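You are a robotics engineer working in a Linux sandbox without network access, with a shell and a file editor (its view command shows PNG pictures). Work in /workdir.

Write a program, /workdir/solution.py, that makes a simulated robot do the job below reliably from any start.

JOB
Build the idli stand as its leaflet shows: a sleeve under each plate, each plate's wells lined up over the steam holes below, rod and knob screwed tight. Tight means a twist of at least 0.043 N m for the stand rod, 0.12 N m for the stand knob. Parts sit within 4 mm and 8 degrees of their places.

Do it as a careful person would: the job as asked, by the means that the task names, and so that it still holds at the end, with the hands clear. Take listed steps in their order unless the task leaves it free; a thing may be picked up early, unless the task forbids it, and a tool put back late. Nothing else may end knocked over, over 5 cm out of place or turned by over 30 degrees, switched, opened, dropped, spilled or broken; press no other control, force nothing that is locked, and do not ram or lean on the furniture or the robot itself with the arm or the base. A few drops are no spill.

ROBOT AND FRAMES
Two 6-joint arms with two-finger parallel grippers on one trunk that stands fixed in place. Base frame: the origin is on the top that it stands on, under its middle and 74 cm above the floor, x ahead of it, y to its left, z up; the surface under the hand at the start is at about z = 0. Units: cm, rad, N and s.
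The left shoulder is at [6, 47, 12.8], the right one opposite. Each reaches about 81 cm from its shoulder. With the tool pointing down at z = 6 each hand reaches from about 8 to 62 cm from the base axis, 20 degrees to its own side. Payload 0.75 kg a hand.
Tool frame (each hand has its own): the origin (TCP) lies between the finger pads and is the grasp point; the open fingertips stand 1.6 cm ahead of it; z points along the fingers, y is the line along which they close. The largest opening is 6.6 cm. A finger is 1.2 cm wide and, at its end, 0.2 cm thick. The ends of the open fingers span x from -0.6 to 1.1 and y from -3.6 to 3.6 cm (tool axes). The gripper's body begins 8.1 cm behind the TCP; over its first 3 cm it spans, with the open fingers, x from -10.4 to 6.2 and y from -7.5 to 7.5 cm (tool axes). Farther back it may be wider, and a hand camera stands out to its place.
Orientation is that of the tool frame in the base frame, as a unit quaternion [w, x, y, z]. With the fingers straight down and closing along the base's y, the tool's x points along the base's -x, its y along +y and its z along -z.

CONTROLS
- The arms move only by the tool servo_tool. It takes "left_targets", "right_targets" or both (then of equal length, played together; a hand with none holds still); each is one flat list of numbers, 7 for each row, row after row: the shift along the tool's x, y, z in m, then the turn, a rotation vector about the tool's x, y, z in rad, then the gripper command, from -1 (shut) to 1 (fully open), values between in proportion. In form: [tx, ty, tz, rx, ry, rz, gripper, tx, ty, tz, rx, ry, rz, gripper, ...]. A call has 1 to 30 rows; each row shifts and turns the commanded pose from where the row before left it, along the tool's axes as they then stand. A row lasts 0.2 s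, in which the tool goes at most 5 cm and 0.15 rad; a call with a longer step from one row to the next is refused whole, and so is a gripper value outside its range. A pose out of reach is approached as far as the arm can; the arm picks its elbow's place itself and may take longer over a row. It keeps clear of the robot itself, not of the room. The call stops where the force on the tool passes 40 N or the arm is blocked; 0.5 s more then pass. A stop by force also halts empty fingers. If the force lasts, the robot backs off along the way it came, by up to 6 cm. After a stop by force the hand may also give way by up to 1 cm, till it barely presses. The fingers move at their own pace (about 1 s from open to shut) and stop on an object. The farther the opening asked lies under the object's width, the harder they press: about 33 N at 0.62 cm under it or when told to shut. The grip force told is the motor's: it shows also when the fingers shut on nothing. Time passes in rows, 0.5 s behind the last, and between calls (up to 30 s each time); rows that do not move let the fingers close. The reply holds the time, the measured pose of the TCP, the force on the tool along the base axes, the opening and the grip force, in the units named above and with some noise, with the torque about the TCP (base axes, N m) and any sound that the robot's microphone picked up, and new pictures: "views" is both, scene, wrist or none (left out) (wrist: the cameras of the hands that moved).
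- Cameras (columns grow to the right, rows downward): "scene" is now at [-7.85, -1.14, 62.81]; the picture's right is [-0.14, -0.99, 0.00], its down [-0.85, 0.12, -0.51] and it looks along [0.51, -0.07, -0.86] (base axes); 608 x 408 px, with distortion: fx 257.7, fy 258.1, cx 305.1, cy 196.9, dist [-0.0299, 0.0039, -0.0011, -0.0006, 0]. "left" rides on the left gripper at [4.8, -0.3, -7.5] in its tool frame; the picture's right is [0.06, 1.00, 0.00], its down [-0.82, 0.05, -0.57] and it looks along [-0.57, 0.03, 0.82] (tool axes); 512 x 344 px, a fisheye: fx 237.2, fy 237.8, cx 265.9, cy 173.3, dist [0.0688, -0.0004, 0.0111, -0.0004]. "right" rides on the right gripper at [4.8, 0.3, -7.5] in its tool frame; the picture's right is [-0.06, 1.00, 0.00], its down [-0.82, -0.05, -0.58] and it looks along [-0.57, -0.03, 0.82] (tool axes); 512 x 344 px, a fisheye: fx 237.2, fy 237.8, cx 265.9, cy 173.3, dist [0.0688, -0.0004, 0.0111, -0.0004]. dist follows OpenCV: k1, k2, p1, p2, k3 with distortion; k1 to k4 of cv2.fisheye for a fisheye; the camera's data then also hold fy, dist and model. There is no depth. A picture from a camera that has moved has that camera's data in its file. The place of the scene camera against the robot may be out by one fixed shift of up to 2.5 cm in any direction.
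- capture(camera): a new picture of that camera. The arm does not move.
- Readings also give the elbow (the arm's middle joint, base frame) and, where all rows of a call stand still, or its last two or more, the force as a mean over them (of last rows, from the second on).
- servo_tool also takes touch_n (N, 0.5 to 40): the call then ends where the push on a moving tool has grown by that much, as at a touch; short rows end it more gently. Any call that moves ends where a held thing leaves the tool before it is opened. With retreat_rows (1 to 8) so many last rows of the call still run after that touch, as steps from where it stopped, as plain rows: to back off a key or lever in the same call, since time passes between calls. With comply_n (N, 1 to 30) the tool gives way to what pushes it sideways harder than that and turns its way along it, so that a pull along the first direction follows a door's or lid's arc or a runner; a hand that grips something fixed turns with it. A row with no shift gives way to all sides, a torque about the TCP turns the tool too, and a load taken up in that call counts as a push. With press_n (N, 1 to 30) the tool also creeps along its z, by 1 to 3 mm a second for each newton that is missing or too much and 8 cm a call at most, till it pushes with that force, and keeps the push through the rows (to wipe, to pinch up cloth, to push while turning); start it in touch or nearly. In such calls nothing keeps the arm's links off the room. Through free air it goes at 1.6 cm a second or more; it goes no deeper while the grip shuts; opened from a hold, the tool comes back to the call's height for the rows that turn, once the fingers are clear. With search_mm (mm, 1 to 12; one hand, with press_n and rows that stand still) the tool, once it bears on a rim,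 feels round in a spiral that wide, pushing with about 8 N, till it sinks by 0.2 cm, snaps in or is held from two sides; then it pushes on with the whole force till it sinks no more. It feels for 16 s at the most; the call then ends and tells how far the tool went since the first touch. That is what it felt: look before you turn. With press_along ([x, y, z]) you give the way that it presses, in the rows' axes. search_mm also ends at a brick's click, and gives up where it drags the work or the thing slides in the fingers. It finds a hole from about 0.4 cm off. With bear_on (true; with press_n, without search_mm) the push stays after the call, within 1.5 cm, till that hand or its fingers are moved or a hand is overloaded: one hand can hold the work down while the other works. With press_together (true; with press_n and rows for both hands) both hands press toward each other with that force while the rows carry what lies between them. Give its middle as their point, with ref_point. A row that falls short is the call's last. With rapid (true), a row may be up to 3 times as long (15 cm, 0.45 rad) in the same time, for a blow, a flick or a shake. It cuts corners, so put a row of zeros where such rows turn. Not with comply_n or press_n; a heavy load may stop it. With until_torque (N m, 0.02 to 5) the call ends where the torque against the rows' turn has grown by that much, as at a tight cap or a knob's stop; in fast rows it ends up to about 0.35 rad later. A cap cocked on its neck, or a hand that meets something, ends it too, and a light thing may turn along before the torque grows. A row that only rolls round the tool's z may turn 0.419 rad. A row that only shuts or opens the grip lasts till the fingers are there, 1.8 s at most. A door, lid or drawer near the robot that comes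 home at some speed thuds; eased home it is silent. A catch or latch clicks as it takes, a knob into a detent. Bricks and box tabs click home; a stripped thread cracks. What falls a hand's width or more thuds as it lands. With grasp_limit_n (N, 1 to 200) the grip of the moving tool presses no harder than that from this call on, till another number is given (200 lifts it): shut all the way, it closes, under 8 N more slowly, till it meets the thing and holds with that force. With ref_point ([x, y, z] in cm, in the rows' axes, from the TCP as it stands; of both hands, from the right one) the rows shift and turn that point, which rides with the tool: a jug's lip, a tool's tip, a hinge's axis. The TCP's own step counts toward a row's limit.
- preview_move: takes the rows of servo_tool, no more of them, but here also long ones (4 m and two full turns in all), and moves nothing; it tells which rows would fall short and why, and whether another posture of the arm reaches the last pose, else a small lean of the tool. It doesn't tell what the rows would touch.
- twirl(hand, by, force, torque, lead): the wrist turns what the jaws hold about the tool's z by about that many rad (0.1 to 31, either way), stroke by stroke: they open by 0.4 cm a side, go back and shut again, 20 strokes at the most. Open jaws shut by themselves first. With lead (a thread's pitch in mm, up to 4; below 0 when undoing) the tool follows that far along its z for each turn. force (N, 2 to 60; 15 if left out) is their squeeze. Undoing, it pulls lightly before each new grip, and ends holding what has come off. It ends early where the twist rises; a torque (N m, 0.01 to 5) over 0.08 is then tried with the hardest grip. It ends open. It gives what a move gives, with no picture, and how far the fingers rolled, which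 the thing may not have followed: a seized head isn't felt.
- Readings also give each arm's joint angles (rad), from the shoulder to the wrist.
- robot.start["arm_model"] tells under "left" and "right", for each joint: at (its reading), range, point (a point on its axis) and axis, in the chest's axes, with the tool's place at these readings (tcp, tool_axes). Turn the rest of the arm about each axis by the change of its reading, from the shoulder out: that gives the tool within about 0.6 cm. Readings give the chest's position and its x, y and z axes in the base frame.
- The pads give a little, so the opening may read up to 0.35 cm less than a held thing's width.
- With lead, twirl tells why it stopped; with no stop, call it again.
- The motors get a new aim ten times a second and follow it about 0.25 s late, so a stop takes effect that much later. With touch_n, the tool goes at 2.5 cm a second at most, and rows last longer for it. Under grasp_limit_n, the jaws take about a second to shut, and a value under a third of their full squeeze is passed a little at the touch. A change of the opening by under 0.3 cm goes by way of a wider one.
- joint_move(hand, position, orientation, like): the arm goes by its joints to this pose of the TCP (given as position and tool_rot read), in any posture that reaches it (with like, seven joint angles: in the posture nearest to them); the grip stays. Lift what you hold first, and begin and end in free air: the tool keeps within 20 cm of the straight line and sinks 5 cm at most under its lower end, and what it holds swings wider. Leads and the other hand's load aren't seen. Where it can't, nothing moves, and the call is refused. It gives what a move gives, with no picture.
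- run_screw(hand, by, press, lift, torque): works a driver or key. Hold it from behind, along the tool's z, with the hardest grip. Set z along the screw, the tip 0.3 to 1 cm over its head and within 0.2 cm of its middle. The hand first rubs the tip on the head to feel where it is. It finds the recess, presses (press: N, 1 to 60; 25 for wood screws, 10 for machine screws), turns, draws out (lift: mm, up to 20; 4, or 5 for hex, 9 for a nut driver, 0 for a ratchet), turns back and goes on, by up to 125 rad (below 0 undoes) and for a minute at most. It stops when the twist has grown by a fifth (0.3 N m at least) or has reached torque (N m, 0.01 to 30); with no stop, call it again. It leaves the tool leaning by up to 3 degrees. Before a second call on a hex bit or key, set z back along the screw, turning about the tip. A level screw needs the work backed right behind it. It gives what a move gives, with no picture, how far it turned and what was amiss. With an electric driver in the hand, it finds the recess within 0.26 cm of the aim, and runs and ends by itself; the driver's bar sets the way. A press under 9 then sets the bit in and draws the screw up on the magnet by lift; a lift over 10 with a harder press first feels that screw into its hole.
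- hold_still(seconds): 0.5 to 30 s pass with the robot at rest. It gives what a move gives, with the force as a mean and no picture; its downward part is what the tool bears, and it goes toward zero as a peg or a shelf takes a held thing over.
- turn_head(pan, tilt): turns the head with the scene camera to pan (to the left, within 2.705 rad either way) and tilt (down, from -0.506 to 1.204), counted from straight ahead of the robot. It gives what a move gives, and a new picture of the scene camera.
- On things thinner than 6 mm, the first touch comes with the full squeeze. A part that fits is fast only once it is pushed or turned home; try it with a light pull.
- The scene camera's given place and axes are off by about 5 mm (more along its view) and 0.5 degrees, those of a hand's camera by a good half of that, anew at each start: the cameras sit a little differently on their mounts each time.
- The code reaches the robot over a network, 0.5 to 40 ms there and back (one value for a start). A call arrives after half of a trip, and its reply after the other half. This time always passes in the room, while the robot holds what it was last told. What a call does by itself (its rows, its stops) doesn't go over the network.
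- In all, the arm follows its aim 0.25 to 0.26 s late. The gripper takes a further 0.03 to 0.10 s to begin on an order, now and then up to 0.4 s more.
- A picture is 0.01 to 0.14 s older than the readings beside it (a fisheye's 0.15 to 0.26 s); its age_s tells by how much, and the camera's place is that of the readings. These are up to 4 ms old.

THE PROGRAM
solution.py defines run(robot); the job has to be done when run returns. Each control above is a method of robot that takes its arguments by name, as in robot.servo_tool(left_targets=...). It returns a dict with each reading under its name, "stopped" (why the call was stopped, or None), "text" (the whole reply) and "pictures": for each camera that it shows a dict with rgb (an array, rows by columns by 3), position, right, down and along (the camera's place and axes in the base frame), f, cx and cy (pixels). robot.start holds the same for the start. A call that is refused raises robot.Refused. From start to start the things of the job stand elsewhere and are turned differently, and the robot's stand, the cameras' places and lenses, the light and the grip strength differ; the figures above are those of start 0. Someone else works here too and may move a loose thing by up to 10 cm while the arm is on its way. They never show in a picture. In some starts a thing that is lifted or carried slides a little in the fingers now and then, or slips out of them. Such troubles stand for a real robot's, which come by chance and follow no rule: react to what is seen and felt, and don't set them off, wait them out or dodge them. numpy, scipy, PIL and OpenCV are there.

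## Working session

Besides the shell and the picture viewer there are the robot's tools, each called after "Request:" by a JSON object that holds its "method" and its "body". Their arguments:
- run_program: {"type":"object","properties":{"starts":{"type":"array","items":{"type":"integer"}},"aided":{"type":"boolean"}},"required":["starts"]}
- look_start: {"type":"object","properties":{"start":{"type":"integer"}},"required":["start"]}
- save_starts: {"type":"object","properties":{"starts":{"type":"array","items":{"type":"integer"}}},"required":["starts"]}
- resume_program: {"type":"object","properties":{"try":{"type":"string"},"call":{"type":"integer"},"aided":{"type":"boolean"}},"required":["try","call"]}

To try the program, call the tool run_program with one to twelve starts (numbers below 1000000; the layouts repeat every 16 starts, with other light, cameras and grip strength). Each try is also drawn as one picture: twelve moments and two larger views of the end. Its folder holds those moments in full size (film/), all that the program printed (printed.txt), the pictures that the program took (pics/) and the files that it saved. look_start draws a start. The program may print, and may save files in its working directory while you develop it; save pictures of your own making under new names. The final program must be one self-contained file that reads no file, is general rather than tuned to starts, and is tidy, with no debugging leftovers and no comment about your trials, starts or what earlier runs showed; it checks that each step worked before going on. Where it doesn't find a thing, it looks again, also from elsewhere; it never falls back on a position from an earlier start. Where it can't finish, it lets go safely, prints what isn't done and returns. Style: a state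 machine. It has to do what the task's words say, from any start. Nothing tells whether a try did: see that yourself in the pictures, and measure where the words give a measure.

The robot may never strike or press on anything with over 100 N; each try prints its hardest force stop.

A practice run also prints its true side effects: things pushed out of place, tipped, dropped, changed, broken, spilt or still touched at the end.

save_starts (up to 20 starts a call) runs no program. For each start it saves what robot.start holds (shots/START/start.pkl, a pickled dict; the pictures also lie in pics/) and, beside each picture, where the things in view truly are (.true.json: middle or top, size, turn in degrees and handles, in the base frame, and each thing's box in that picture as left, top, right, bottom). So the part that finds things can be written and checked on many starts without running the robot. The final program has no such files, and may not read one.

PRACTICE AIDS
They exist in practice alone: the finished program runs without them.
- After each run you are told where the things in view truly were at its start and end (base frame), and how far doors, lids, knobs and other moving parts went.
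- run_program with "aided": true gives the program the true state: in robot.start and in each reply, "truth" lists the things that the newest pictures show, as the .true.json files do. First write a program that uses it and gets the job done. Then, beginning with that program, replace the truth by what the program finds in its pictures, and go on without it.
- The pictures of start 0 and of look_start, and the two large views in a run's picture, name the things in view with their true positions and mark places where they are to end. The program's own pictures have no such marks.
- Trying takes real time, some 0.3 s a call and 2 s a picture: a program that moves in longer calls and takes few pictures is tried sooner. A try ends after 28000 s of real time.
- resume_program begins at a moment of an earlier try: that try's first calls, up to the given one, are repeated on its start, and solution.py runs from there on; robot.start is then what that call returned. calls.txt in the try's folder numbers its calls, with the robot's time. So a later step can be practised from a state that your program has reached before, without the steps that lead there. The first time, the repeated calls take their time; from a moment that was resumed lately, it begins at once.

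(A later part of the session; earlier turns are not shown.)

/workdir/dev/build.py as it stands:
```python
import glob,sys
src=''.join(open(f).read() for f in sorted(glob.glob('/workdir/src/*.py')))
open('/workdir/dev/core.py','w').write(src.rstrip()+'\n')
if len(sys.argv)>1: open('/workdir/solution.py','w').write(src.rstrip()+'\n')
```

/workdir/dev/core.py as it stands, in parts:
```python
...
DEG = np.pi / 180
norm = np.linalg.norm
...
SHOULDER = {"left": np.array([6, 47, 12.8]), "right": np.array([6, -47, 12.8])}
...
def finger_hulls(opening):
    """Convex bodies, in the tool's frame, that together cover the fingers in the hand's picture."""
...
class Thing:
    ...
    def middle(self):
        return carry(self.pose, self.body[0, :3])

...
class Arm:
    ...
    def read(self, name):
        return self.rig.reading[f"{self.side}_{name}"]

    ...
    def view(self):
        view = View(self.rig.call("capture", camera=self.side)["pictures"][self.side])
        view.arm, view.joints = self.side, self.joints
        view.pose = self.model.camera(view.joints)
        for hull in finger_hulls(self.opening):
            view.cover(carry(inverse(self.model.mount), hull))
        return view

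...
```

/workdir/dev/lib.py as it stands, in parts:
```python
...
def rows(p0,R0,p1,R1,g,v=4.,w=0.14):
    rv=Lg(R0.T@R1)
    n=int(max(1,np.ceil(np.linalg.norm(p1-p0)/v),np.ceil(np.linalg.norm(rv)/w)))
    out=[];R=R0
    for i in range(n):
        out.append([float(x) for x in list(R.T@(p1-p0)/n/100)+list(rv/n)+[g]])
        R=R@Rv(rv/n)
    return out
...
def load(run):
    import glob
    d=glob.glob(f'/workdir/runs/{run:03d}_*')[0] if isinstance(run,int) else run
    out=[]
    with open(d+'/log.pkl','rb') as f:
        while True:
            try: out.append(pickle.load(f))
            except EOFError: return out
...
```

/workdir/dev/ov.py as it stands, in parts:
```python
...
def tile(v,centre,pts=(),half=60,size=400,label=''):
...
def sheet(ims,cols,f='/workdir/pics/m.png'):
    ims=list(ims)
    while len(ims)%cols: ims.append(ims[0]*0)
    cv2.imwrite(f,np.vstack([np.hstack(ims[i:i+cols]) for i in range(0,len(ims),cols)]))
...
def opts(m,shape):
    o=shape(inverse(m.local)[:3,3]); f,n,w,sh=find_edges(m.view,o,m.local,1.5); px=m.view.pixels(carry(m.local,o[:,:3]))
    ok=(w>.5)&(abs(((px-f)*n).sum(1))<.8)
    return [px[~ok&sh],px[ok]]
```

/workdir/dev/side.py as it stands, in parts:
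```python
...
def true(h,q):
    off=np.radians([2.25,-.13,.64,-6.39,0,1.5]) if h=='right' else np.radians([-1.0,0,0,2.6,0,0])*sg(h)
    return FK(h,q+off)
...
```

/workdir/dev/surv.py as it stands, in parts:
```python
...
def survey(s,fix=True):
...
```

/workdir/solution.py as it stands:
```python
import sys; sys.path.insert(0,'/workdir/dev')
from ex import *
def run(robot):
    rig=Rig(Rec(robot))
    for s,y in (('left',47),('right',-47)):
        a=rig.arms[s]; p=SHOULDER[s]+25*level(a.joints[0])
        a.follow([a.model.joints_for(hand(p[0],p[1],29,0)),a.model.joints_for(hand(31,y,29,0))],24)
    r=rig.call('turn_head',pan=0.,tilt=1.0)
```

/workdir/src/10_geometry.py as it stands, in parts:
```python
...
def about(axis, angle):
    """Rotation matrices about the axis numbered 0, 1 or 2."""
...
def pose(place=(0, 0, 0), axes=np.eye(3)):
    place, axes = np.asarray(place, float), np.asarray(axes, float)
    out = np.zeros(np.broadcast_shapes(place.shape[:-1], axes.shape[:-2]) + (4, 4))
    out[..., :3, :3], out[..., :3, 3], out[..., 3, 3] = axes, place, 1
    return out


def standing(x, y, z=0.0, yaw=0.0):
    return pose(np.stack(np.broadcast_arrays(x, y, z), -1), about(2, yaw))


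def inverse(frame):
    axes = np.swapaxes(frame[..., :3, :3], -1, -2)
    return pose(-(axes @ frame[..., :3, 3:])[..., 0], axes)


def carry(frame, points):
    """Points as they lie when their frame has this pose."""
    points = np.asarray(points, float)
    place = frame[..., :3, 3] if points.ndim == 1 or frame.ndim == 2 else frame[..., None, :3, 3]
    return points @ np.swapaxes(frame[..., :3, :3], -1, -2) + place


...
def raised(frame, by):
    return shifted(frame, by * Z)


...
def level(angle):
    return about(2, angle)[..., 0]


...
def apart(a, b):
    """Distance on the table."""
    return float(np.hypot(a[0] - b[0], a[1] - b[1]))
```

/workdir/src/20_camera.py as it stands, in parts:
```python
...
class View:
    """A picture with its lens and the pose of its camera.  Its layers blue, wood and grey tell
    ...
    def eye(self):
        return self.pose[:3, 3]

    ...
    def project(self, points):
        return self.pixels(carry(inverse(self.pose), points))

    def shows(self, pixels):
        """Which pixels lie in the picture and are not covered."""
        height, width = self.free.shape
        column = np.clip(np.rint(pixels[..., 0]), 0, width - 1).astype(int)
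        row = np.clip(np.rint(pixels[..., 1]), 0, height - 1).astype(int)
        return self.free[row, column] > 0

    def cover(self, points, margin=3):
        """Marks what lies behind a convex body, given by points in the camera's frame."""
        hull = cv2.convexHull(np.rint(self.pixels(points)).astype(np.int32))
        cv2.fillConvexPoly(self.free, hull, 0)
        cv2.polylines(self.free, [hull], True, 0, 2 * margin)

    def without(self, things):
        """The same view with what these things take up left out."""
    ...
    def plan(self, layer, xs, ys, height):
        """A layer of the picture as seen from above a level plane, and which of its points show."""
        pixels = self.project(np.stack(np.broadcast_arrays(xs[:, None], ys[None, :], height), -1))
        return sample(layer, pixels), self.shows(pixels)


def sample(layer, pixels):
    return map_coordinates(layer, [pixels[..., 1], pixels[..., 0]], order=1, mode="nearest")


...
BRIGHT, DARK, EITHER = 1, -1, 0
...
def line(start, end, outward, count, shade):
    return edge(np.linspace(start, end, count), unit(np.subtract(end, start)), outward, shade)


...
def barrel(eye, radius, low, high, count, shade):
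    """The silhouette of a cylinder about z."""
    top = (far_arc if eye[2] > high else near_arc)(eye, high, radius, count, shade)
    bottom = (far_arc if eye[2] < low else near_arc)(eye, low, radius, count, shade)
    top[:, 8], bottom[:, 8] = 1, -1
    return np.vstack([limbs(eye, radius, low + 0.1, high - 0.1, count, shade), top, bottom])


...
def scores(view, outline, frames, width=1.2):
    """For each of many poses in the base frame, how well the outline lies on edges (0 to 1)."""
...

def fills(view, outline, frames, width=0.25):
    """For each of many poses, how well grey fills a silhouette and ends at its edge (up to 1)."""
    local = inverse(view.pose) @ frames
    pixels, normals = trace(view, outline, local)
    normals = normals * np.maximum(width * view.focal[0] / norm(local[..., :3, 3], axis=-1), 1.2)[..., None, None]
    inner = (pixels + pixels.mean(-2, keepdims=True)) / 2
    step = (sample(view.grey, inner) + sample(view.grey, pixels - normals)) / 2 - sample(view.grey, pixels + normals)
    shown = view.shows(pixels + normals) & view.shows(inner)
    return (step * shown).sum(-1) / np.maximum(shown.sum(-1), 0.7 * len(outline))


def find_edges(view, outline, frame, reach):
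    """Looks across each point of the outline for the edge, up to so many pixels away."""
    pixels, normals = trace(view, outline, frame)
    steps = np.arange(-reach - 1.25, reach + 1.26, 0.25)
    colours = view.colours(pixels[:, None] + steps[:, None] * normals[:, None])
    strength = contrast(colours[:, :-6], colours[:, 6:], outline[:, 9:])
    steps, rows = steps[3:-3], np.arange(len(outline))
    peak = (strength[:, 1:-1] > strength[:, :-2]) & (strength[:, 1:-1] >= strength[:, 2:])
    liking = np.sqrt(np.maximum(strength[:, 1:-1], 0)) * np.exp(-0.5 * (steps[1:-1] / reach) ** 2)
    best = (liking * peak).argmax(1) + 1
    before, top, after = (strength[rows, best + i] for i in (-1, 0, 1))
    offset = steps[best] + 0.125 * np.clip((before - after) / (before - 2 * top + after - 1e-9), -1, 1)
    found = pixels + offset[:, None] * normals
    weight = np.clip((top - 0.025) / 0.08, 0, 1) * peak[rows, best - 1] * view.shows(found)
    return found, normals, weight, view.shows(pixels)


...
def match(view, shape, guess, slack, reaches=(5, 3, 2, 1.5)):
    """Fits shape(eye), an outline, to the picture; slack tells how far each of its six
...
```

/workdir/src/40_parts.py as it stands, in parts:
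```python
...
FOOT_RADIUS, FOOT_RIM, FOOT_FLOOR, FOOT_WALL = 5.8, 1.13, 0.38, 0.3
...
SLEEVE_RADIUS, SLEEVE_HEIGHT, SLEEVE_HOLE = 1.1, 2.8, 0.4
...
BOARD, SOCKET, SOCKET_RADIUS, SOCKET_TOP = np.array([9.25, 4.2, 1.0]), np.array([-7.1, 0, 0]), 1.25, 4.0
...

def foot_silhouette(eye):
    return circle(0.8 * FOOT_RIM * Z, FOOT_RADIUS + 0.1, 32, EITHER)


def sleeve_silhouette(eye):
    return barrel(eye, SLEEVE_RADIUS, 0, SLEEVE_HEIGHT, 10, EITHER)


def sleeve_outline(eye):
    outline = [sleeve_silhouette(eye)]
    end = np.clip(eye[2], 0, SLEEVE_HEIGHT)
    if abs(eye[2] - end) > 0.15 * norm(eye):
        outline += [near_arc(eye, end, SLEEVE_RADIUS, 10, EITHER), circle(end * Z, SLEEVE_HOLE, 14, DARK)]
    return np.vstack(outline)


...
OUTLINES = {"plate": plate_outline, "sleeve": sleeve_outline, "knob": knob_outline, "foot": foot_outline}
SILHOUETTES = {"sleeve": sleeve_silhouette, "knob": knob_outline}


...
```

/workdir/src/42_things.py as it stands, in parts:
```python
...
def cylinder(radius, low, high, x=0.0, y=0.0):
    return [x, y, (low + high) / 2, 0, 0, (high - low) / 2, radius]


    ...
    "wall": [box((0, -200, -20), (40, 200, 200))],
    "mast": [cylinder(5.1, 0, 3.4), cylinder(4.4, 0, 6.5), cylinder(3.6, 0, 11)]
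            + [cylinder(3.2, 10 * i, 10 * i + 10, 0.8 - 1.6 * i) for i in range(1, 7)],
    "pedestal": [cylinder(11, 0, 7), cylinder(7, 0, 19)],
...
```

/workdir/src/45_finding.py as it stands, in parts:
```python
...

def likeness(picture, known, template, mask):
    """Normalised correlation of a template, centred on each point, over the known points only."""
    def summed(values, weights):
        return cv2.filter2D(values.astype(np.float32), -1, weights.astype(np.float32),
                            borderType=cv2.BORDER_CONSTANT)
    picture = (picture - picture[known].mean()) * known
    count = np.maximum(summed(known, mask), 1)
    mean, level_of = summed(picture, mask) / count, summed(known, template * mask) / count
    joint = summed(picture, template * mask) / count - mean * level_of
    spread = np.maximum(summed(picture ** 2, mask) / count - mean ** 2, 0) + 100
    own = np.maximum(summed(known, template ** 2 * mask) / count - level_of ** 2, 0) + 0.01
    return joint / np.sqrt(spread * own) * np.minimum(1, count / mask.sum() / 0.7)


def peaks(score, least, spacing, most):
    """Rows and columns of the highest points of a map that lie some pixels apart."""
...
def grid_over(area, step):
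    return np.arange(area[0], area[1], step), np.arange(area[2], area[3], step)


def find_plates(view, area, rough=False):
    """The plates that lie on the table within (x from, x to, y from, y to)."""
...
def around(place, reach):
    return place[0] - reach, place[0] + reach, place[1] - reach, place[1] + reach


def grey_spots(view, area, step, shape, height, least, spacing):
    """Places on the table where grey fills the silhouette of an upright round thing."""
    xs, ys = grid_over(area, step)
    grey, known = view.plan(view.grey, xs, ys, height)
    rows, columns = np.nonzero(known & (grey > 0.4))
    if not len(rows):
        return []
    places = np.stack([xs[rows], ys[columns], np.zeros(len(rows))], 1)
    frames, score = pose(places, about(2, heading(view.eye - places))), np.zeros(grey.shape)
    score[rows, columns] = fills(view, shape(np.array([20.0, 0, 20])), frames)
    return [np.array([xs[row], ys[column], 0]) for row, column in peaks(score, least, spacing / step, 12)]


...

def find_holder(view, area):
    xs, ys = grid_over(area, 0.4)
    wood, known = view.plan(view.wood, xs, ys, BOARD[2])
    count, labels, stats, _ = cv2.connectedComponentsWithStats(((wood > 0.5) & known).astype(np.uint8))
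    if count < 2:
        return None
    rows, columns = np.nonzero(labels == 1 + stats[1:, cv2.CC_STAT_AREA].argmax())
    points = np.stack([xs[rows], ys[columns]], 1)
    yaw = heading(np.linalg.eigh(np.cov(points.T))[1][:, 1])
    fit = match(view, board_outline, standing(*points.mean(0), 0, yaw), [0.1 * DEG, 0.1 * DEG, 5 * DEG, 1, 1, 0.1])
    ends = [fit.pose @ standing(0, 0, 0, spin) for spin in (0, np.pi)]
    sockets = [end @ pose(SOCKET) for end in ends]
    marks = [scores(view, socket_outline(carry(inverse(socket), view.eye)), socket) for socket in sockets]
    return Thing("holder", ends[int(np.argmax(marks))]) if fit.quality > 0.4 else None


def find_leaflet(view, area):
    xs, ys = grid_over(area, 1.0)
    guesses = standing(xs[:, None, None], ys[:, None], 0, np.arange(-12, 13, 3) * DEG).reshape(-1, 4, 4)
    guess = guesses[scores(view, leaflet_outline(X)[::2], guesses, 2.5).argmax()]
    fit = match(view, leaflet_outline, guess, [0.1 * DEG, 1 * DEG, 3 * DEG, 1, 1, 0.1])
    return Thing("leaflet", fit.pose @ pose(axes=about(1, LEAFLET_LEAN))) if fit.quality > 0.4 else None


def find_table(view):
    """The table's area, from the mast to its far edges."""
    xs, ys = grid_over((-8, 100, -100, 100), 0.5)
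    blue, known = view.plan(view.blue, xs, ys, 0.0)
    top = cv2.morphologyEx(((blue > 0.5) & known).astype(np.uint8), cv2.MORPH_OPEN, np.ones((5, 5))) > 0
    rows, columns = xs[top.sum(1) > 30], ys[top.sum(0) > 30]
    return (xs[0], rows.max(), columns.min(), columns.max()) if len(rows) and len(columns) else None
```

```bash
cd /workdir && python3 - <<'E'
p='src/42_things.py'; s=open(p).read()
s=s.replace('''cylinder(3.6, 0, 11)]
            + [cylinder(3.2, 10 * i, 10 * i + 10, 0.8 - 1.6 * i) for i in range(1, 7)],''','''cylinder(3.6, 0, 11)],
    "pole": [cylinder(3.2, 10 * i, 10 * i + 10, 0.8 - 1.6 * i) for i in range(1, 7)],''')
open(p,'w').write(s)
E
python3 dev/build.py; cd dev && OMP_NUM_THREADS=1 python3 t1.py
```

```text
0 [ -8.   72.5 -62.5  68.5] H [-0.06  0.03] 0.0 L [52.68  2.52  0.02] -0.2 F (array([ 0.09, -0.02]), 0.82) 6
     s>s 0.82 q0.5 d0.8 | n>s 0.79 q0.5 d0.5 | FALSE[49. -7.]>s 0.79 q0.5 d1.5 | s>s 0.73 q0.9 d0.2 | s>s 0.71 q0.8 d0.1 | s>s 0.68 q0.3 d0.8 | FALSE[42. 30.]>s_ 0.59 q0.3 d1.6 | FALSE[-8. 64.]>s_ 0.38 q0.2 d60.5 | FALSE[41. -1.]>k 0.37 q0.2 d9.0 | FALSE[-8. -6.]>s 0.29 q0.2 d21.3 | FALSE[46. 16.]>s 0.35 q0.2 d13.8 | FALSE[ -8. -17.]>s 0.30 q0.2 d21.7 MISSED [[41.0, 28.7, 1.4], [47.9, -7.0, 1.4]] 1.2
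1 [ -8.   68.  -77.5  52.5] H [-0.    0.09] 0.3 L [ 46.8  -12.7    0.03] -0.9 F (array([0.06, 0.02]), 0.75) 6
     n>s 0.75 q0.6 d0.2 | s>s 0.77 q0.5 d0.6 | s>s 0.70 q0.9 d0.1 | s>s 0.68 q0.3 d0.6 | s>s 0.62 q0.3 d0.6 | s>k 0.67 q0.2 d0.8 | FALSE[41. -1.]_>s 0.45 q0.1 d4.6 | FALSE[ 36. -18.]>s_ 0.38 q0.2 d4.3 | FALSE[ 60. -77.]>s_ 0.39 q0.4 d59.7 | FALSE[ -6. -53.]>s_ 0.32 q0.2 d29.1 | FALSE[ -5. -42.]>s_ 0.30 q0.2 d21.3 | FALSE[ 40. -19.]>k 0.25 q0.0 d5.9 MISSED [[45.0, -2.6, 1.0]] 1.2
2 [ -8.   72.5 -67.5  62.5] H [-0.06  0.06] 0.5 L [53.99 -1.77  0.03] -0.0 F (array([0.03, 0.02]), 0.72) 6
     n>k 0.69 q1.0 d0.0 | s>s 0.70 q0.4 d0.9 | s>s_ 0.65 q0.3 d0.9 | s>s 0.63 q0.3 d0.8 | s>s 0.59 q0.3 d1.2 | s_>s_ 0.83 q0.3 d0.4 | s>k 0.46 q0.1 d0.6 | FALSE[ -8. -33.]>s 0.41 q0.3 d28.8 | FALSE[-8. 37.]>s 0.40 q0.3 d45.0 | FALSE[-8. 29.]>s 0.39 q0.4 d38.2 | FALSE[ -8. -38.]>s_ 0.33 q0.2 d32.8 | FALSE[-8. 31.]>s 0.40 q0.3 d39.9 MISSED [] 1.2
3 [ -8.   73.  -72.5  58. ] H [-0.01  0.06] -0.1 L [51.35 -6.13  0.03] -2.0 F (array([ 0.07, -0.02]), 0.89) 6
     s>s 0.72 q0.9 d0.0 | n>s 0.76 q0.6 d0.4 | s>s 0.76 q0.5 d1.5 | s>s 0.72 q0.4 d0.8 | s>s 0.71 q0.4 d0.7 | FALSE[38. -6.]>s_ 0.65 q0.5 d1.5 | FALSE[ 45. -40.]>s_ 0.53 q0.2 d1.8 | FALSE[45.  1.]>s_ 0.54 q0.2 d11.0 | FALSE[ -8. -64.]>s_ 0.36 q0.2 d43.2 | FALSE[ 40. -16.]>s_ 0.37 q0.3 d7.1 | FALSE[ -8. -26.]>s 0.29 q0.2 d17.7 | FALSE[-8.  6.]>s 0.29 q0.3 d22.0 MISSED [[43.6, -39.1, 1.4], [36.5, -5.3, 1.4]] 1.2
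4 [ -8.   72.5 -62.5  68. ] H [-0.06 -0.01] 0.4 L [49.57  1.69  0.03] 0.2 F (array([0.1 , 0.02]), 0.84) 6
     n>s 0.80 q0.4 d0.4 | s>s_ 0.70 q0.3 d0.9 | s>s 0.70 q0.4 d0.7 | s>s 0.67 q0.4 d0.8 | s>s 0.64 q0.4 d0.8 | FALSE[ 40. -26.]>s_ 0.55 q0.2 d1.6 | s>s_ 0.55 q0.2 d1.3 | FALSE[-8. 58.]>s 0.37 q0.2 d61.1 | FALSE[ -8. -56.]>s 0.33 q0.3 d56.1 | FALSE[ -8. -20.]>s 0.28 q0.2 d30.2 | FALSE[ -8. -12.]>s 0.28 q0.2 d27.6 | FALSE[-8. 21.]>s 0.29 q0.2 d38.2 MISSED [[39.0, -25.5, 1.4]] 1.2
5 [ -8.   72.5 -72.5  57.5] H [-0.08  0.04] -0.4 L [52.43 -7.96  0.03] -0.2 F (array([0.07, 0.02]), 0.79) 6
     FALSE[50. 11.]>s_ 0.75 q0.4 d2.3 | s>s 0.71 q0.5 d0.8 | n>s 0.76 q0.4 d0.4 | s>s 0.66 q0.9 d0.0 | s>s 0.75 q0.3 d0.8 | s>s 0.62 q0.4 d0.7 | FALSE[ 49. -13.]>s_ 0.64 q0.3 d3.0 | s>s 0.73 q0.5 d1.3 | FALSE[ 48. -11.]>s_ 0.60 q0.3 d1.9 | FALSE[47.  0.]>s_ 0.40 q0.3 d11.0 | FALSE[ -5. -42.]>s_ 0.26 q0.3 d33.1 | FALSE[71. 58.]>s_ 0.27 q0.2 d52.4 MISSED [[46.5, -11.6, 2.4]] 1.1
6 [ -8.   72.5 -72.5  57.5] H [-0.01  0.08] 0.3 L [52.7  -7.5   0.03] 0.1 F (array([0.08, 0.04]), 0.74) 6
     s>s 0.74 q0.9 d0.0 | n>s 0.78 q0.4 d0.4 | s>s 0.76 q0.3 d0.9 | s>s 0.75 q0.4 d0.8 | s>s 0.63 q0.4 d0.8 | s>s 0.64 q0.3 d0.8 | s>s_ 0.63 q0.2 d1.2 | FALSE[46.  0.]>s_ 0.46 q0.1 d11.7 | FALSE[-8.  5.]>k 0.37 q0.3 d24.9 | FALSE[ -8. -13.]>k 0.34 q0.3 d18.3 | FALSE[-8.  9.]>k 0.36 q0.4 d26.7 | FALSE[-8. 21.]>k 0.36 q0.4 d34.3 MISSED [] 1.2
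7 [ -8.   72.5 -67.5  63. ] H [-0.03 -0.02] 0.2 L [51.54 -7.02  0.02] -3.5 F (array([0.14, 0.02]), 0.69) 6
     s>s 0.77 q0.2 d0.8 | s>s_ 0.67 q0.3 d0.9 | n>k 0.71 q1.0 d0.1 | s>s_ 0.65 q0.2 d1.5 | FALSE[45. 19.]>s_ 0.59 q0.3 d1.6 | s>s 0.60 q0.2 d1.2 | FALSE[54. 27.]>s_ 0.60 q0.3 d1.9 | FALSE[45.  6.]>s_ 0.50 q0.2 d4.0 | FALSE[ 40. -11.]>s_ 0.40 q0.2 d18.2 | FALSE[45.  6.]>s_ 0.50 q0.3 d4.0 | FALSE[ -8. -34.]>s 0.32 q0.2 d28.4 | FALSE[-8. 29.]>s 0.30 q0.2 d33.1 MISSED [[52.0, 26.0, 1.4], [43.7, 18.1, 1.4]] 1.2
8 [ -8.   67.5 -77.5  53. ] H [-0.02 -0.07] 0.2 L [ 47.71 -12.5    0.03] 0.0 F (array([ 0.13, -0.09]), 0.79) 6
     n>s 0.76 q0.4 d0.4 | FALSE[ 45. -26.]>s_ 0.70 q0.4 d1.8 | s>s 0.73 q0.9 d0.1 | s>s 0.74 q0.3 d0.9 | s>s 0.69 q0.4 d0.8 | s>s 0.64 q0.3 d0.8 | s>s_ 0.66 q0.4 d1.3 | FALSE[41. -4.]>s_ 0.44 q0.1 d15.9 | s>k 0.60 q0.1 d0.9 | FALSE[-5.  1.]>k 0.27 q0.3 d20.2 | FALSE[ 35. -21.]>s_ 0.31 q0.2 d4.8 | FALSE[ -5. -42.]>s_ 0.29 q0.3 d26.6 MISSED [] 1.1
9 [ -8.   67.5 -77.5  52.5] H [-0.05  0.05] 0.1 L [ 46.46 -11.34   0.02] -1.4 F (array([ 0.15, -0.15]), 0.71) 6
     s>s 0.79 q0.9 d0.1 | s>s 0.80 q0.3 d0.8 | s>s 0.79 q0.4 d0.8 | n>s 0.74 q0.5 d0.5 | s>s 0.64 q0.7 d0.2 | s>s_ 0.69 q0.3 d1.0 | FALSE[41. -4.]>s_ 0.47 q0.3 d3.4 | FALSE[ 35. -21.]>s_ 0.35 q0.2 d4.8 | FALSE[43. -9.]>s_ 0.35 q0.4 d2.5 | FALSE[-6. -0.]>k 0.28 q0.3 d14.7 | FALSE[40. -4.]>s 0.59 q0.1 d3.8 | FALSE[ -6. -42.]>s_ 0.29 q0.2 d27.8 MISSED [[42.2, -6.7, 2.4]] 1.1
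10 [ -8.   72.5 -62.5  67.5] H [-0.06  0.07] 0.1 L [52.64  5.62  0.03] 2.9 F (array([0.  , 0.02]), 0.87) 6
     s>s 0.69 q0.9 d0.0 | n>s 0.76 q0.5 d0.4 | s>s 0.72 q0.3 d0.8 | s>s 0.70 q0.3 d0.7 | FALSE[45. 20.]>s_ 0.60 q0.2 d1.7 | FALSE[ 49. -12.]>s 0.60 q0.3 d2.2 | s>s 0.59 q0.2 d1.3 | s>s_ 0.59 q0.3 d1.3 | FALSE[-5. -1.]>s 0.34 q0.2 d22.2 | FALSE[45. 11.]>s_ 0.29 q0.3 d8.1 | FALSE[-8.  6.]>s 0.30 q0.2 d28.8 | FALSE[ -8. -18.]>s 0.27 q0.2 d18.8 MISSED [[43.5, 19.1, 1.4]] 1.2
11 [ -8.   68.  -67.5  63. ] H [-0.02  0.07] 0.1 L [47.72 -2.5   0.03] 0.0 F (array([0.16, 0.  ]), 0.68) 6
     s>s_ 0.69 q0.3 d1.0 | n>k 0.69 q1.0 d0.0 | s>k 0.67 q0.1 d1.1 | s>s 0.71 q0.3 d0.8 | s>s_ 0.62 q0.3 d1.1 | s>s_ 0.66 q0.5 d1.2 | FALSE[43. -3.]>s_ 0.61 q0.3 d2.1 | FALSE[40.  6.]>s_ 0.47 q0.2 d8.9 | FALSE[-6.  0.]>k 0.33 q0.4 d14.0 | FALSE[ -6. -43.]>s_ 0.29 q0.1 d35.0 | FALSE[-7.  0.]>k 0.42 q0.3 d14.3 | FALSE[67. 63.]>s_ 0.27 q0.2 d59.4 MISSED [[41.1, -2.6, 2.4]] 1.2
12 [ -8.   72.5 -62.5  68. ] H [-0.03  0.01] 0.0 L [53.48  1.23  0.02] 0.7 F (array([0.03, 0.01]), 0.81) 6
     n>s 0.80 q0.4 d0.3 | s>s 0.69 q0.9 d0.0 | s>s_ 0.65 q0.2 d1.5 | s>s 0.60 q0.4 d1.3 | s>s 0.57 q0.3 d1.3 | FALSE[48. 25.]>s_ 0.58 q0.2 d1.8 | FALSE[52.  6.]>s_ 0.53 q0.3 d1.6 | FALSE[44. 11.]>s 0.38 q0.2 d8.1 | FALSE[-8. 57.]>s_ 0.36 q0.3 d57.8 | FALSE[ -8. -23.]>s 0.29 q0.2 d33.0 | FALSE[ -8. -10.]>s 0.28 q0.2 d28.0 | FALSE[ -8. -20.]>s 0.28 q0.2 d32.1 MISSED [[46.8, 24.6, 1.4], [50.2, 5.7, 1.4]] 1.1
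13 [ -8.   67.5 -72.5  57.5] H [-0.03  0.02] 0.3 L [ 48.33 -12.23   0.03] -0.6 F (array([ 0.09, -0.07]), 0.89) 6
     n>k 0.70 q0.8 d0.1 | s>s 0.74 q0.3 d0.8 | s>s 0.73 q0.4 d0.9 | s>s 0.68 q0.3 d0.9 | s>s 0.69 q0.4 d0.8 | s>s_ 0.58 q0.2 d1.3 | s>s 0.57 q0.4 d1.1 | FALSE[-9.  0.]>k 0.35 q0.4 d30.4 | FALSE[42.  0.]>s_ 0.44 q0.2 d5.0 | FALSE[-6.  0.]>k 0.28 q0.3 d27.9 | FALSE[ -6. -42.]>s_ 0.30 q0.3 d37.2 | FALSE[-5. 42.]>s_ 0.30 q0.3 d49.9 MISSED [] 1.2
14 [ -8.   67.5 -77.5  52.5] H [-0.05  0.08] 0.1 L [ 47.96 -13.09   0.02] -2.3 F (array([ 0.05, -0.02]), 0.77) 6
     s>s 0.78 q0.3 d1.5 | n>s 0.74 q0.5 d0.5 | FALSE[ 45. -11.]>s 0.68 q0.4 d2.4 | s>s 0.65 q0.3 d0.7 | s>s 0.64 q0.5 d1.5 | FALSE[ 44. -18.]>s_ 0.64 q0.5 d2.3 | s>k 0.55 q0.2 d0.8 | FALSE[40. -4.]>s 0.51 q0.1 d4.7 | FALSE[-6.  2.]>s_ 0.25 q0.3 d37.7 | FALSE[ 62. -77.]>s_ 0.35 q0.4 d53.7 | FALSE[ 35. -21.]>s_ 0.35 q0.3 d4.8 | FALSE[40. -4.]>k 0.34 q0.0 d5.4 MISSED [[42.0, -16.7, 2.4], [42.6, -10.3, 2.4]] 1.2
15 [ -8.   72.5 -72.5  57.5] H [-0.05 -0.01] -0.4 L [52.97 -7.66  0.02] -0.7 F (array([ 0.09, -0.09]), 0.7) 6
     n>s_ 0.75 q0.4 d1.1 | s>s 0.72 q0.4 d0.7 | FALSE[50.  4.]>s 0.72 q0.4 d1.5 | s>s 0.70 q0.4 d0.7 | s>s 0.67 q0.3 d0.7 | s>s 0.67 q0.3 d0.7 | s>s 0.64 q0.4 d0.7 | FALSE[46. -2.]>s_ 0.57 q0.1 d6.4 | FALSE[ -8. -60.]>s_ 0.31 q0.2 d58.8 | FALSE[-8. 30.]>s 0.29 q0.2 d44.7 | FALSE[ -8. -19.]>s 0.28 q0.2 d42.5 | FALSE[-8. 18.]>s 0.29 q0.2 d40.8 MISSED [[48.9, 3.9, 1.4]] 1.2
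```

```bash
cd /workdir/dev && cat > t2.py <<'E'
from surv import *
from ov import tile,sheet
ims=[]
for s,idx in ((1,(0,3,4,6)),(2,(4,5,6)),(5,(2,)),(7,(4,6)),(9,(3,)),(11,(2,3)),(14,(0,2)),(3,(1,))):
    r,v,T=survey(s); sm=[t for t in T if t['name']=='spacer sleeve']+[t for t in T if 'knob' in t['name']]
    for i in idx:
        t=sm[i]; ims.append(tile(v,t['centre'],[],14,150,f"{s} {t['centre'][2]}"))
sheet(ims,8)
E
OMP_NUM_THREADS=1 python3 t2.py; ls ../runs/005_start2 | head
```

```text
calls.txt
film
film.png
log.pkl
pics
printed.txt
solution.py
true.pkl
```

View /workdir/pics/m.png

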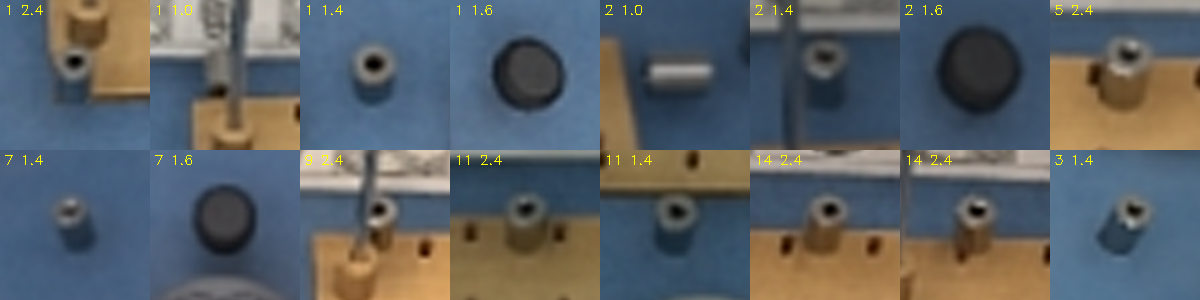

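```bash
cd /workdir/dev && cat tcal.py | head -40; python3 -c "
import pickle; d=pickle.load(open('../runs/005_start2/true.pkl','rb')); print(type(d), d[0] if isinstance(d,list) else list(d.items())[0])"
```

```text
import sys,time; sys.path.insert(0,'/workdir/dev')
from lib import load,pickle
from core import *
np.set_printoptions(precision=2,suppress=True,linewidth=170)
def joints(r,h): return np.array(r[h+'_joint angles'])[[0,1,3,4,5,6]]*JOINT_SIGN[h]
def hview(r,h,cal,cover=True):
    v=View(r['pictures'][h]); v.arm=h; v.joints=joints(r,h); m=cal.models[h]; v.pose=m.camera(v.joints)
    if cover:
        for hull in finger_hulls(r[h+'_grip_width']): v.cover(carry(inverse(m.mount),hull))
    return v
def fing(r,h,cal):
    v=View(r['pictures'][h]); v.pose=CAMERA_MOUNT[h]; o=finger_outline(r[h+'_grip_width'])
    G=pose(np.array(list(itertools.product(np.arange(-.8,.81,.16),repeat=3))))
    m=match(v,lambda e:o,G[scores(v,o,G,2).argmax()],[.005]*3+[.5]*3,(5,3,2,1.5))
    if m.quality>.8: cal.add_fingers(h,m)
def calib(run,sub=1):
    L=load('/workdir/runs/'+run); cal=Calibration(); t=time.time()
    for h in SHOULDER: fing(L[0][2],h,cal)
    for nm,kw,r,_ in L[1:]:
        if 'scene' in r.get('pictures',{}):
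            v=View(r['pictures']['scene']); P=find_plates(v,(-5,70,-75,65),True); print('scene',len(P),[round(p.quality,2) for p in P])
            for p in P: cal.add_plate(p,5)
            break
    n={'left':0,'right':0}
    for i,(nm,kw,r,_) in enumerate(L[1:]):
        for h in SHOULDER:
            if h in r.get('pictures',{}) and h+'_position' in r:
                n[h]+=1
                if n[h]%sub: continue
                v=hview(r,h,cal); x,y=v.eye[:2]; P=find_plates(v,(x-35,x+35,y-35,y+35),True)
                for p in P: cal.add_plate(p,7)
                if n[h]<=sub*2: cal.solve()
    t1=time.time(); e=cal.solve(); print(run,len(cal.sightings),'marks',len(cal.marks),'t',round(t1-t,1),round(time.time()-t1,1),'miss',np.percentile(e,[50,80,95,100]))
    return L,cal
if __name__=='__main__':
  for run in sys.argv[2:]:
    L,cal=calib(run,int(sys.argv[1]))
    for h,m in cal.models.items(): x=m.numbers; print(h,x[:6]/DEG,x[6:12]/DEG,x[12:15]/DEG,x[15:18],x[18:21]/DEG,x[21:])
    print('scene',cal.scene[:3]/DEG,cal.scene[3:])
    T=pickle.load(open('/workdir/runs/'+run+'/true.pkl','rb'))
<class 'list'> (0, 'left', array([[-0.08408433,  0.80215293,  0.59116875],
       [ 0.99453705,  0.03073135,  0.09975787],
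       [ 0.06185365,  0.5963273 , -0.80035484]]), array([28.81097971, 12.10226069, 31.09092364]), array([[ 0.9990562 , -0.02948222, -0.0318983 ],
       [ 0.02780806,  0.99827477, -0.0517126 ],
       [ 0.03336787,  0.05077677,  0.99815245]]), array([ 0.84366925,  0.41959587, -0.20809847]))
```

```bash
cd /workdir/dev && cat > hv.py <<'E'
from surv import *
from ov import tile,sheet,opts,ring
def handviews(s):
    "calibration-run hand views with true camera poses"
    L=load(f'/workdir/runs/005_start{s}'); out=[]
    for e in pickle.load(open(f'/workdir/runs/005_start{s}/true.pkl','rb')):
        i,h,R,p=e[:4]; r=L[i][2]; v=View(r['pictures'][h]); v.pose=pose(p,R); v.arm=h
        for hull in finger_hulls(6.59): v.cover(carry(inverse(CAMERA_MOUNT[h]),hull))
        out.append((i,v,r.get('truth') or []))
    return out
if __name__=='__main__':
  ims=[]
  for s in (2,5,9,12):
    c=[]
    for i,v,T in handviews(s):
        for t in T:
            if 'spacer' in t['name'] or 'knob' in t['name']:
                d=norm(v.eye-t['centre'])
                if v.shows(v.project(np.array(t['centre']))) and d<32: c.append((d-10*(t['centre'][2]!=1.4),d,v,t))
    c.sort(key=lambda x:x[0]); print(s,len(c))
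    for _,d,v,t in c[:16:2]:
        ims.append(tile(v,t['centre'],[],800/d,150,f"{s} {t['centre'][2]} d{d:.0f}"))
  sheet(ims,8)
E
OMP_NUM_THREADS=1 python3 hv.py
```

```text
2 10
5 14
9 14
12 19
```

View /workdir/pics/m.png

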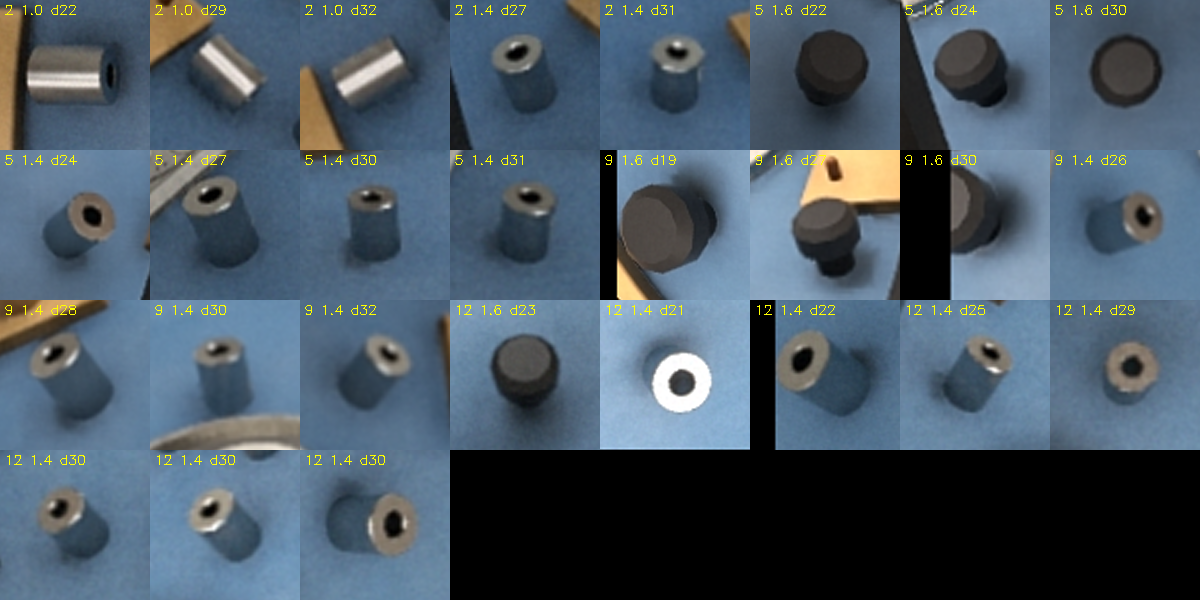

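```bash
cd /workdir && python3 - <<'E'
p='/workdir/src/45_finding.py'; s=open(p).read()
a=s.index('def grey_spots'); b=s.index('def find_holder')
s=s[:a]+'''def grey_spots(view, area, radius, height, least):
    """Places where a grey disc of this radius seems to lie at this height, with colour round it."""
    step = radius / 5
    xs, ys = grid_over(area, step)
    grey, known = view.plan(view.grey, xs, ys, height)
    off = np.hypot(*np.meshgrid(*[np.arange(-9, 10) / 5] * 2))
    means = []
    for mask in (off < 0.95, (off > 1.25) & (off < 1.8)):
        count = summed(known, mask)
        means.append(summed(grey * known, mask) / np.maximum(count, 0.6 * mask.sum()))
    score = np.where(known & (count > 0.3 * mask.sum()), means[0] - means[1], 0)
    return [np.array([xs[row], ys[column], height]) for row, column in peaks(score, least, 10, 20)]


def best_match(view, shape, guess, reach, slack):
    """Matches an outline from the best of a grid of places round the guess."""
    steps = np.linspace(-reach, reach, 9)
    frames = standing(steps[:, None], steps).reshape(-1, 4, 4) @ guess
    pixels = view.focal[0] / norm(view.eye - guess[:3, 3])
    width = np.clip(0.15 * reach * pixels, 1, 4)
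    guess = frames[scores(view, shape(carry(inverse(guess), view.eye)), frames, width).argmax()]
    return match(view, shape, guess, slack, (2 * width, width + 0.75, 1.5))


def find_foot(view, area):
    fits = [best_match(view, foot_outline, standing(*place[:2]), 1.2, [0.3 * DEG] * 3 + [0.6, 0.6, 0.2])
            for place in grey_spots(view, area, FOOT_RADIUS, FOOT_RIM, 0.5)]
    return max((fit for fit in fits if fit.quality > 0.45 and fit.shown > 0.5),
               key=lambda fit: fit.quality, default=None)


def support(holder, place):
    """The height of what a thing at this place rests on."""
    return BOARD[2] * bool(holder and (abs(carry(inverse(holder.pose), place)[:2]) < BOARD[:2] + 0.1).all())


def identify(view, spot, holder):
    """The small part that best explains a grey spot, as its kind and its match."""
    def below(height):
        place = spot + (view.eye - spot) * (height - spot[2]) / (view.eye[2] - spot[2])
        return standing(*place[:2])

    lying = pose((-SLEEVE_HEIGHT / 2, 0, SLEEVE_RADIUS), about(1, np.pi / 2))
    cases = [("sleeve", SLEEVE_HEIGHT, np.eye(4)), ("knob", 2.4, np.eye(4))]
    cases += [("sleeve", 1.3, standing(0, 0, 0, yaw) @ lying) for yaw in np.arange(0, np.pi, 30 * DEG)]
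    results = []
    for (kind, height, rest), floor in itertools.product(cases, (0, BOARD[2])):
        ground = below(height + floor)
        if floor not in [support(holder, carry(ground, 0.6 * level(i * np.pi / 2))) for i in range(4)]:
            continue
        firm = [0.3 * DEG] * 3 + [0.4, 0.4, 0.15]
        slack = firm if rest[2, 2] > 0.5 else [15 * DEG, 0.3 * DEG, 0.3 * DEG, 0.15, 0.4, 0.4]
        fit = best_match(view, OUTLINES[kind], raised(ground, floor) @ rest, 0.9, slack)
        face = pose(carry(fit.pose @ inverse(rest), height * Z))
        grey = sample(view.grey, view.project(carry(face, 0.65 * level(np.arange(8) * np.pi / 4)))).mean()
        results.append((fit.quality * min(fit.shown + 0.2, 1) * min(grey + 0.4, 1), kind, fit))
    return max(results, key=lambda result: result[0])


def find_small_parts(view, area, others, holder):
    """Sleeves and knobs that lie between the other things."""
    return [identify(view, spot, holder)
            for spot in grey_spots(view.without(others), area, SLEEVE_RADIUS, SLEEVE_HEIGHT, 0.25)]


'''+s[b:]
s=s.replace('''def likeness(picture, known, template, mask):
    """Normalised correlation of a template, centred on each point, over the known points only."""
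    def summed(values, weights):
        return cv2.filter2D(values.astype(np.float32), -1, weights.astype(np.float32),
                            borderType=cv2.BORDER_CONSTANT)
''','''def summed(values, weights):
    return cv2.filter2D(values.astype(np.float32), -1, weights.astype(np.float32), borderType=cv2.BORDER_CONSTANT)


def likeness(picture, known, template, mask):
    """Normalised correlation of a template, centred on each point, over the known points only."""
''')
s=s.replace("return (xs[0], rows.max(), columns.min(), columns.max())","return (rows.min() + 2, rows.max(), columns.min(), columns.max())").replace('grid_over((-8, 100','grid_over((-15, 100').replace('"""The table\'s area, from the mast to its far edges."""','"""The area that the table takes up."""')
open(p,'w').write(s)
p='/workdir/src/20_camera.py'; s=open(p).read()
a=s.index('def fills'); b=s.index('def find_edges'); s=s[:a]+s[b:]
open(p,'w').write(s)
p='/workdir/src/40_parts.py'; s=open(p).read()
a=s.index('def foot_silhouette'); b=s.index('def sleeve_outline'); s=s[:a]+s[b:]
s=s.replace("outline = [sleeve_silhouette(eye)]","outline = [barrel(eye, SLEEVE_RADIUS, 0, SLEEVE_HEIGHT, 10, EITHER)]").replace('SILHOUETTES = {"sleeve": sleeve_silhouette, "knob": knob_outline}\n','')
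open(p,'w').write(s)
E
python3 dev/build.py && cat > dev/t1.py <<'E'
from hv import *
import time
FIX=[Thing('mast',np.eye(4))]+[Thing('pedestal',standing(*s[:2])) for s in SHOULDER.values()]
good=[];bad=[];ims=[]
def judge(tag,v,S,sm,near=1e9):
    hit=set()
    for mark,k,f in S:
        m=Thing(k,f.pose).middle; i=min(range(len(sm)),key=lambda i:apart(sm[i]['centre'],m)); t=sm[i]; d=norm(t['centre']-m)
        ok=d<.9 and k[0]==t['name'].split()[1][0] and (t['tilt']>45)==(f.pose[2,2]<.5)
        if ok: hit.add(i); good.append((mark,d))
        else:
            bad.append(mark)
            if mark>.4: ims.append(tile(v,m,opts(f,OUTLINES[k]),900/norm(v.eye-m),150,f"{tag} {k[0]}{f.pose[2,2]:.0f} {mark:.2f} d{d:.1f}"))
    for i,t in enumerate(sm):
        p=np.array(t['centre'])
        if i not in hit and norm(v.eye-p)<near and v.shows(v.project(p)): ims.append(tile(v,p,[],900/norm(v.eye-p),150,f"{tag} MISS"))
t1=time.time()
for s in range(16):
    r,v,T=survey(s); c=lambda n:[t for t in T if t['name']==n]
    area=find_table(v); H=find_holder(v,area)
    Lf=find_leaflet(v,(H.middle[0],H.middle[0]+16,H.middle[1]-14,H.middle[1]+14))
    P=[Thing('plate',p.pose) for p in find_plates(v,area)]
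    F=find_foot(v.without(P+FIX+[Lf]),area); tf=c('idli stand foot')[0]; assert apart(F.pose[:3,3],tf['centre'])<.3
    rod=Thing('rod',raised(H.pose@pose(SOCKET),1)); O=P+FIX+[Lf,Thing('foot',F.pose),rod]; sm=c('spacer sleeve')+c('stand knob')
    if sys.argv[1]=='s': judge(s,v,find_small_parts(v,area,O,H),sm)
    elif s in (2,5,9,12):
        for i,w,TT in handviews(s):
            if any(norm(w.eye-t['centre'])<38 for t in sm):
                sm2=[t for t in TT if 'spacer' in t['name'] or 'knob' in t['name']]; O2=FIX+[Lf,rod]+[Thing(k,standing(*t['centre'][:2])) for t in TT for k in ('plate','foot') if t['name'].endswith(k)]
                a=around(w.eye,30); a=(max(a[0],area[0]),min(a[1],area[1]),max(a[2],area[2]),min(a[3],area[3]))
                if sm2: judge(f'{s}.{i}',w,find_small_parts(w,a,O2,H),sm2,34)
g=np.array(good); print(area,len(g),'marks',np.percentile(g[:,0],[0,5,20,50]),'d',np.percentile(g[:,1],[50,90,100]),'bad',len(bad),np.percentile(bad,[50,80,95,100]),time.time()-t1,len(ims))
sheet(ims[:48],8)
E
cd dev && OMP_NUM_THREADS=1 python3 t1.py s
```

```text
(np.float64(-4.5), np.float64(72.5), np.float64(-72.5), np.float64(57.5)) 108 marks [0.57 0.77 0.83 0.9 ] d [0.06 0.11 0.39] bad 212 [0.35 0.5  0.6  0.93] 34.158419609069824 86
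```

View /workdir/pics/m.png

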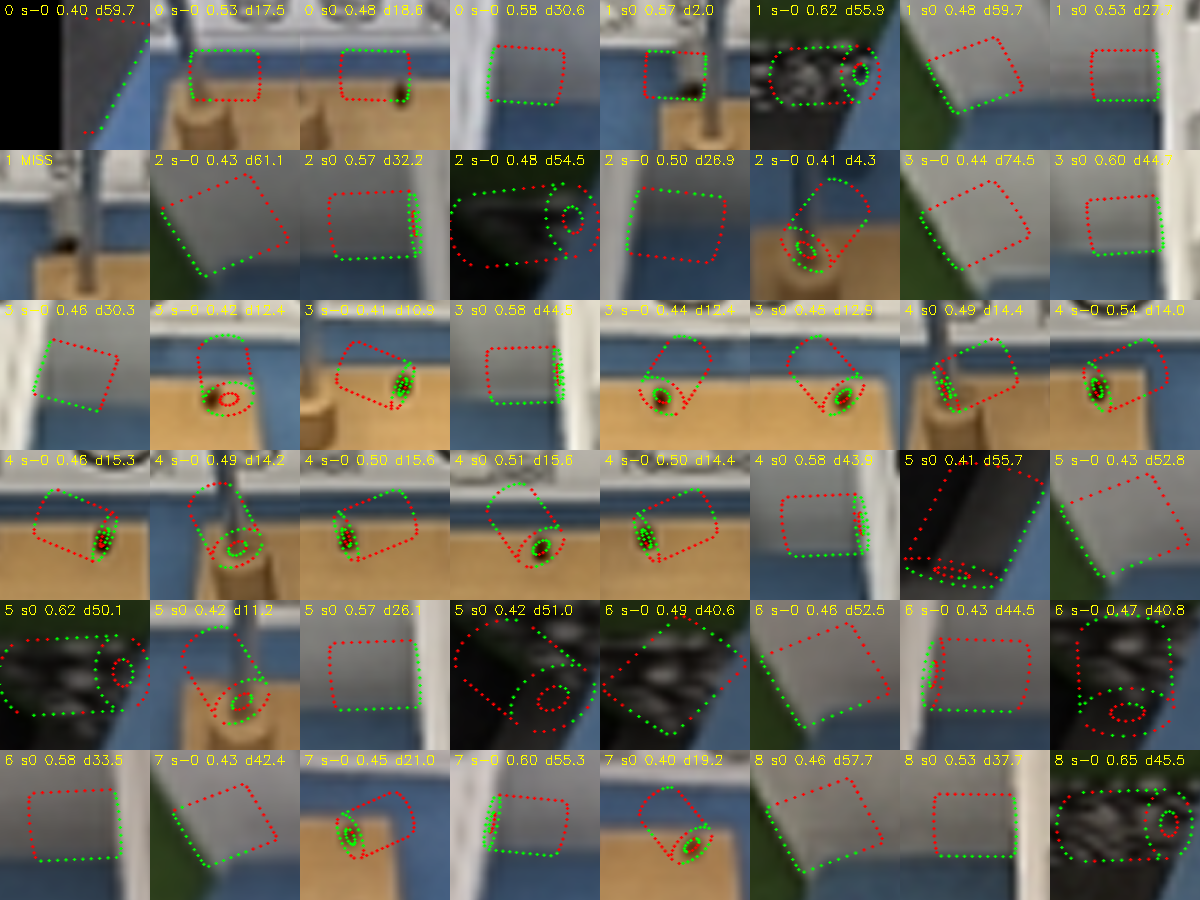

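```bash
cd /workdir && python3 - <<'E'
p='/workdir/src/45_finding.py'; s=open(p).read()
s=s.replace('''    grey, known = view.plan(view.grey, xs, ys, height)
''','''    grey, known = view.plan(view.grey, xs, ys, height)
    beyond = [(line - eye) * height / (view.eye[2] - height) + line for line, eye in zip((xs, ys), view.eye)]
    known &= np.outer(*[(far > line[0] + 1) & (far < line[-1] - 1) for far, line in zip(beyond, (xs, ys))])
''').replace("SLEEVE_HEIGHT, 0.25)]","SLEEVE_HEIGHT, 0.3)]")
open(p,'w').write(s)
E
python3 dev/build.py; sed -i 's/if mark>.4:/if mark>.55:/' dev/t1.py; cd dev && OMP_NUM_THREADS=1 python3 t1.py s && cp ../pics/m.png ../pics/a.png && OMP_NUM_THREADS=1 python3 t1.py h && python3 -c "
import cv2,numpy as np
cv2.imwrite('../pics/m.png',np.vstack([cv2.imread('../pics/a.png'),cv2.imread('../pics/m.png')]))"
```

```text
(np.float64(-4.5), np.float64(72.5), np.float64(-72.5), np.float64(57.5)) 108 marks [0.57 0.77 0.83 0.9 ] d [0.06 0.11 0.39] bad 163 [0.35 0.42 0.53 0.93] 33.092241048812866 11
(np.float64(-4.5), np.float64(72.5), np.float64(-72.5), np.float64(57.5)) 90 marks [0.32 0.56 0.7  0.81] d [0.13 0.26 0.89] bad 170 [0.24 0.35 0.44 0.62] 31.70112633705139 14
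```

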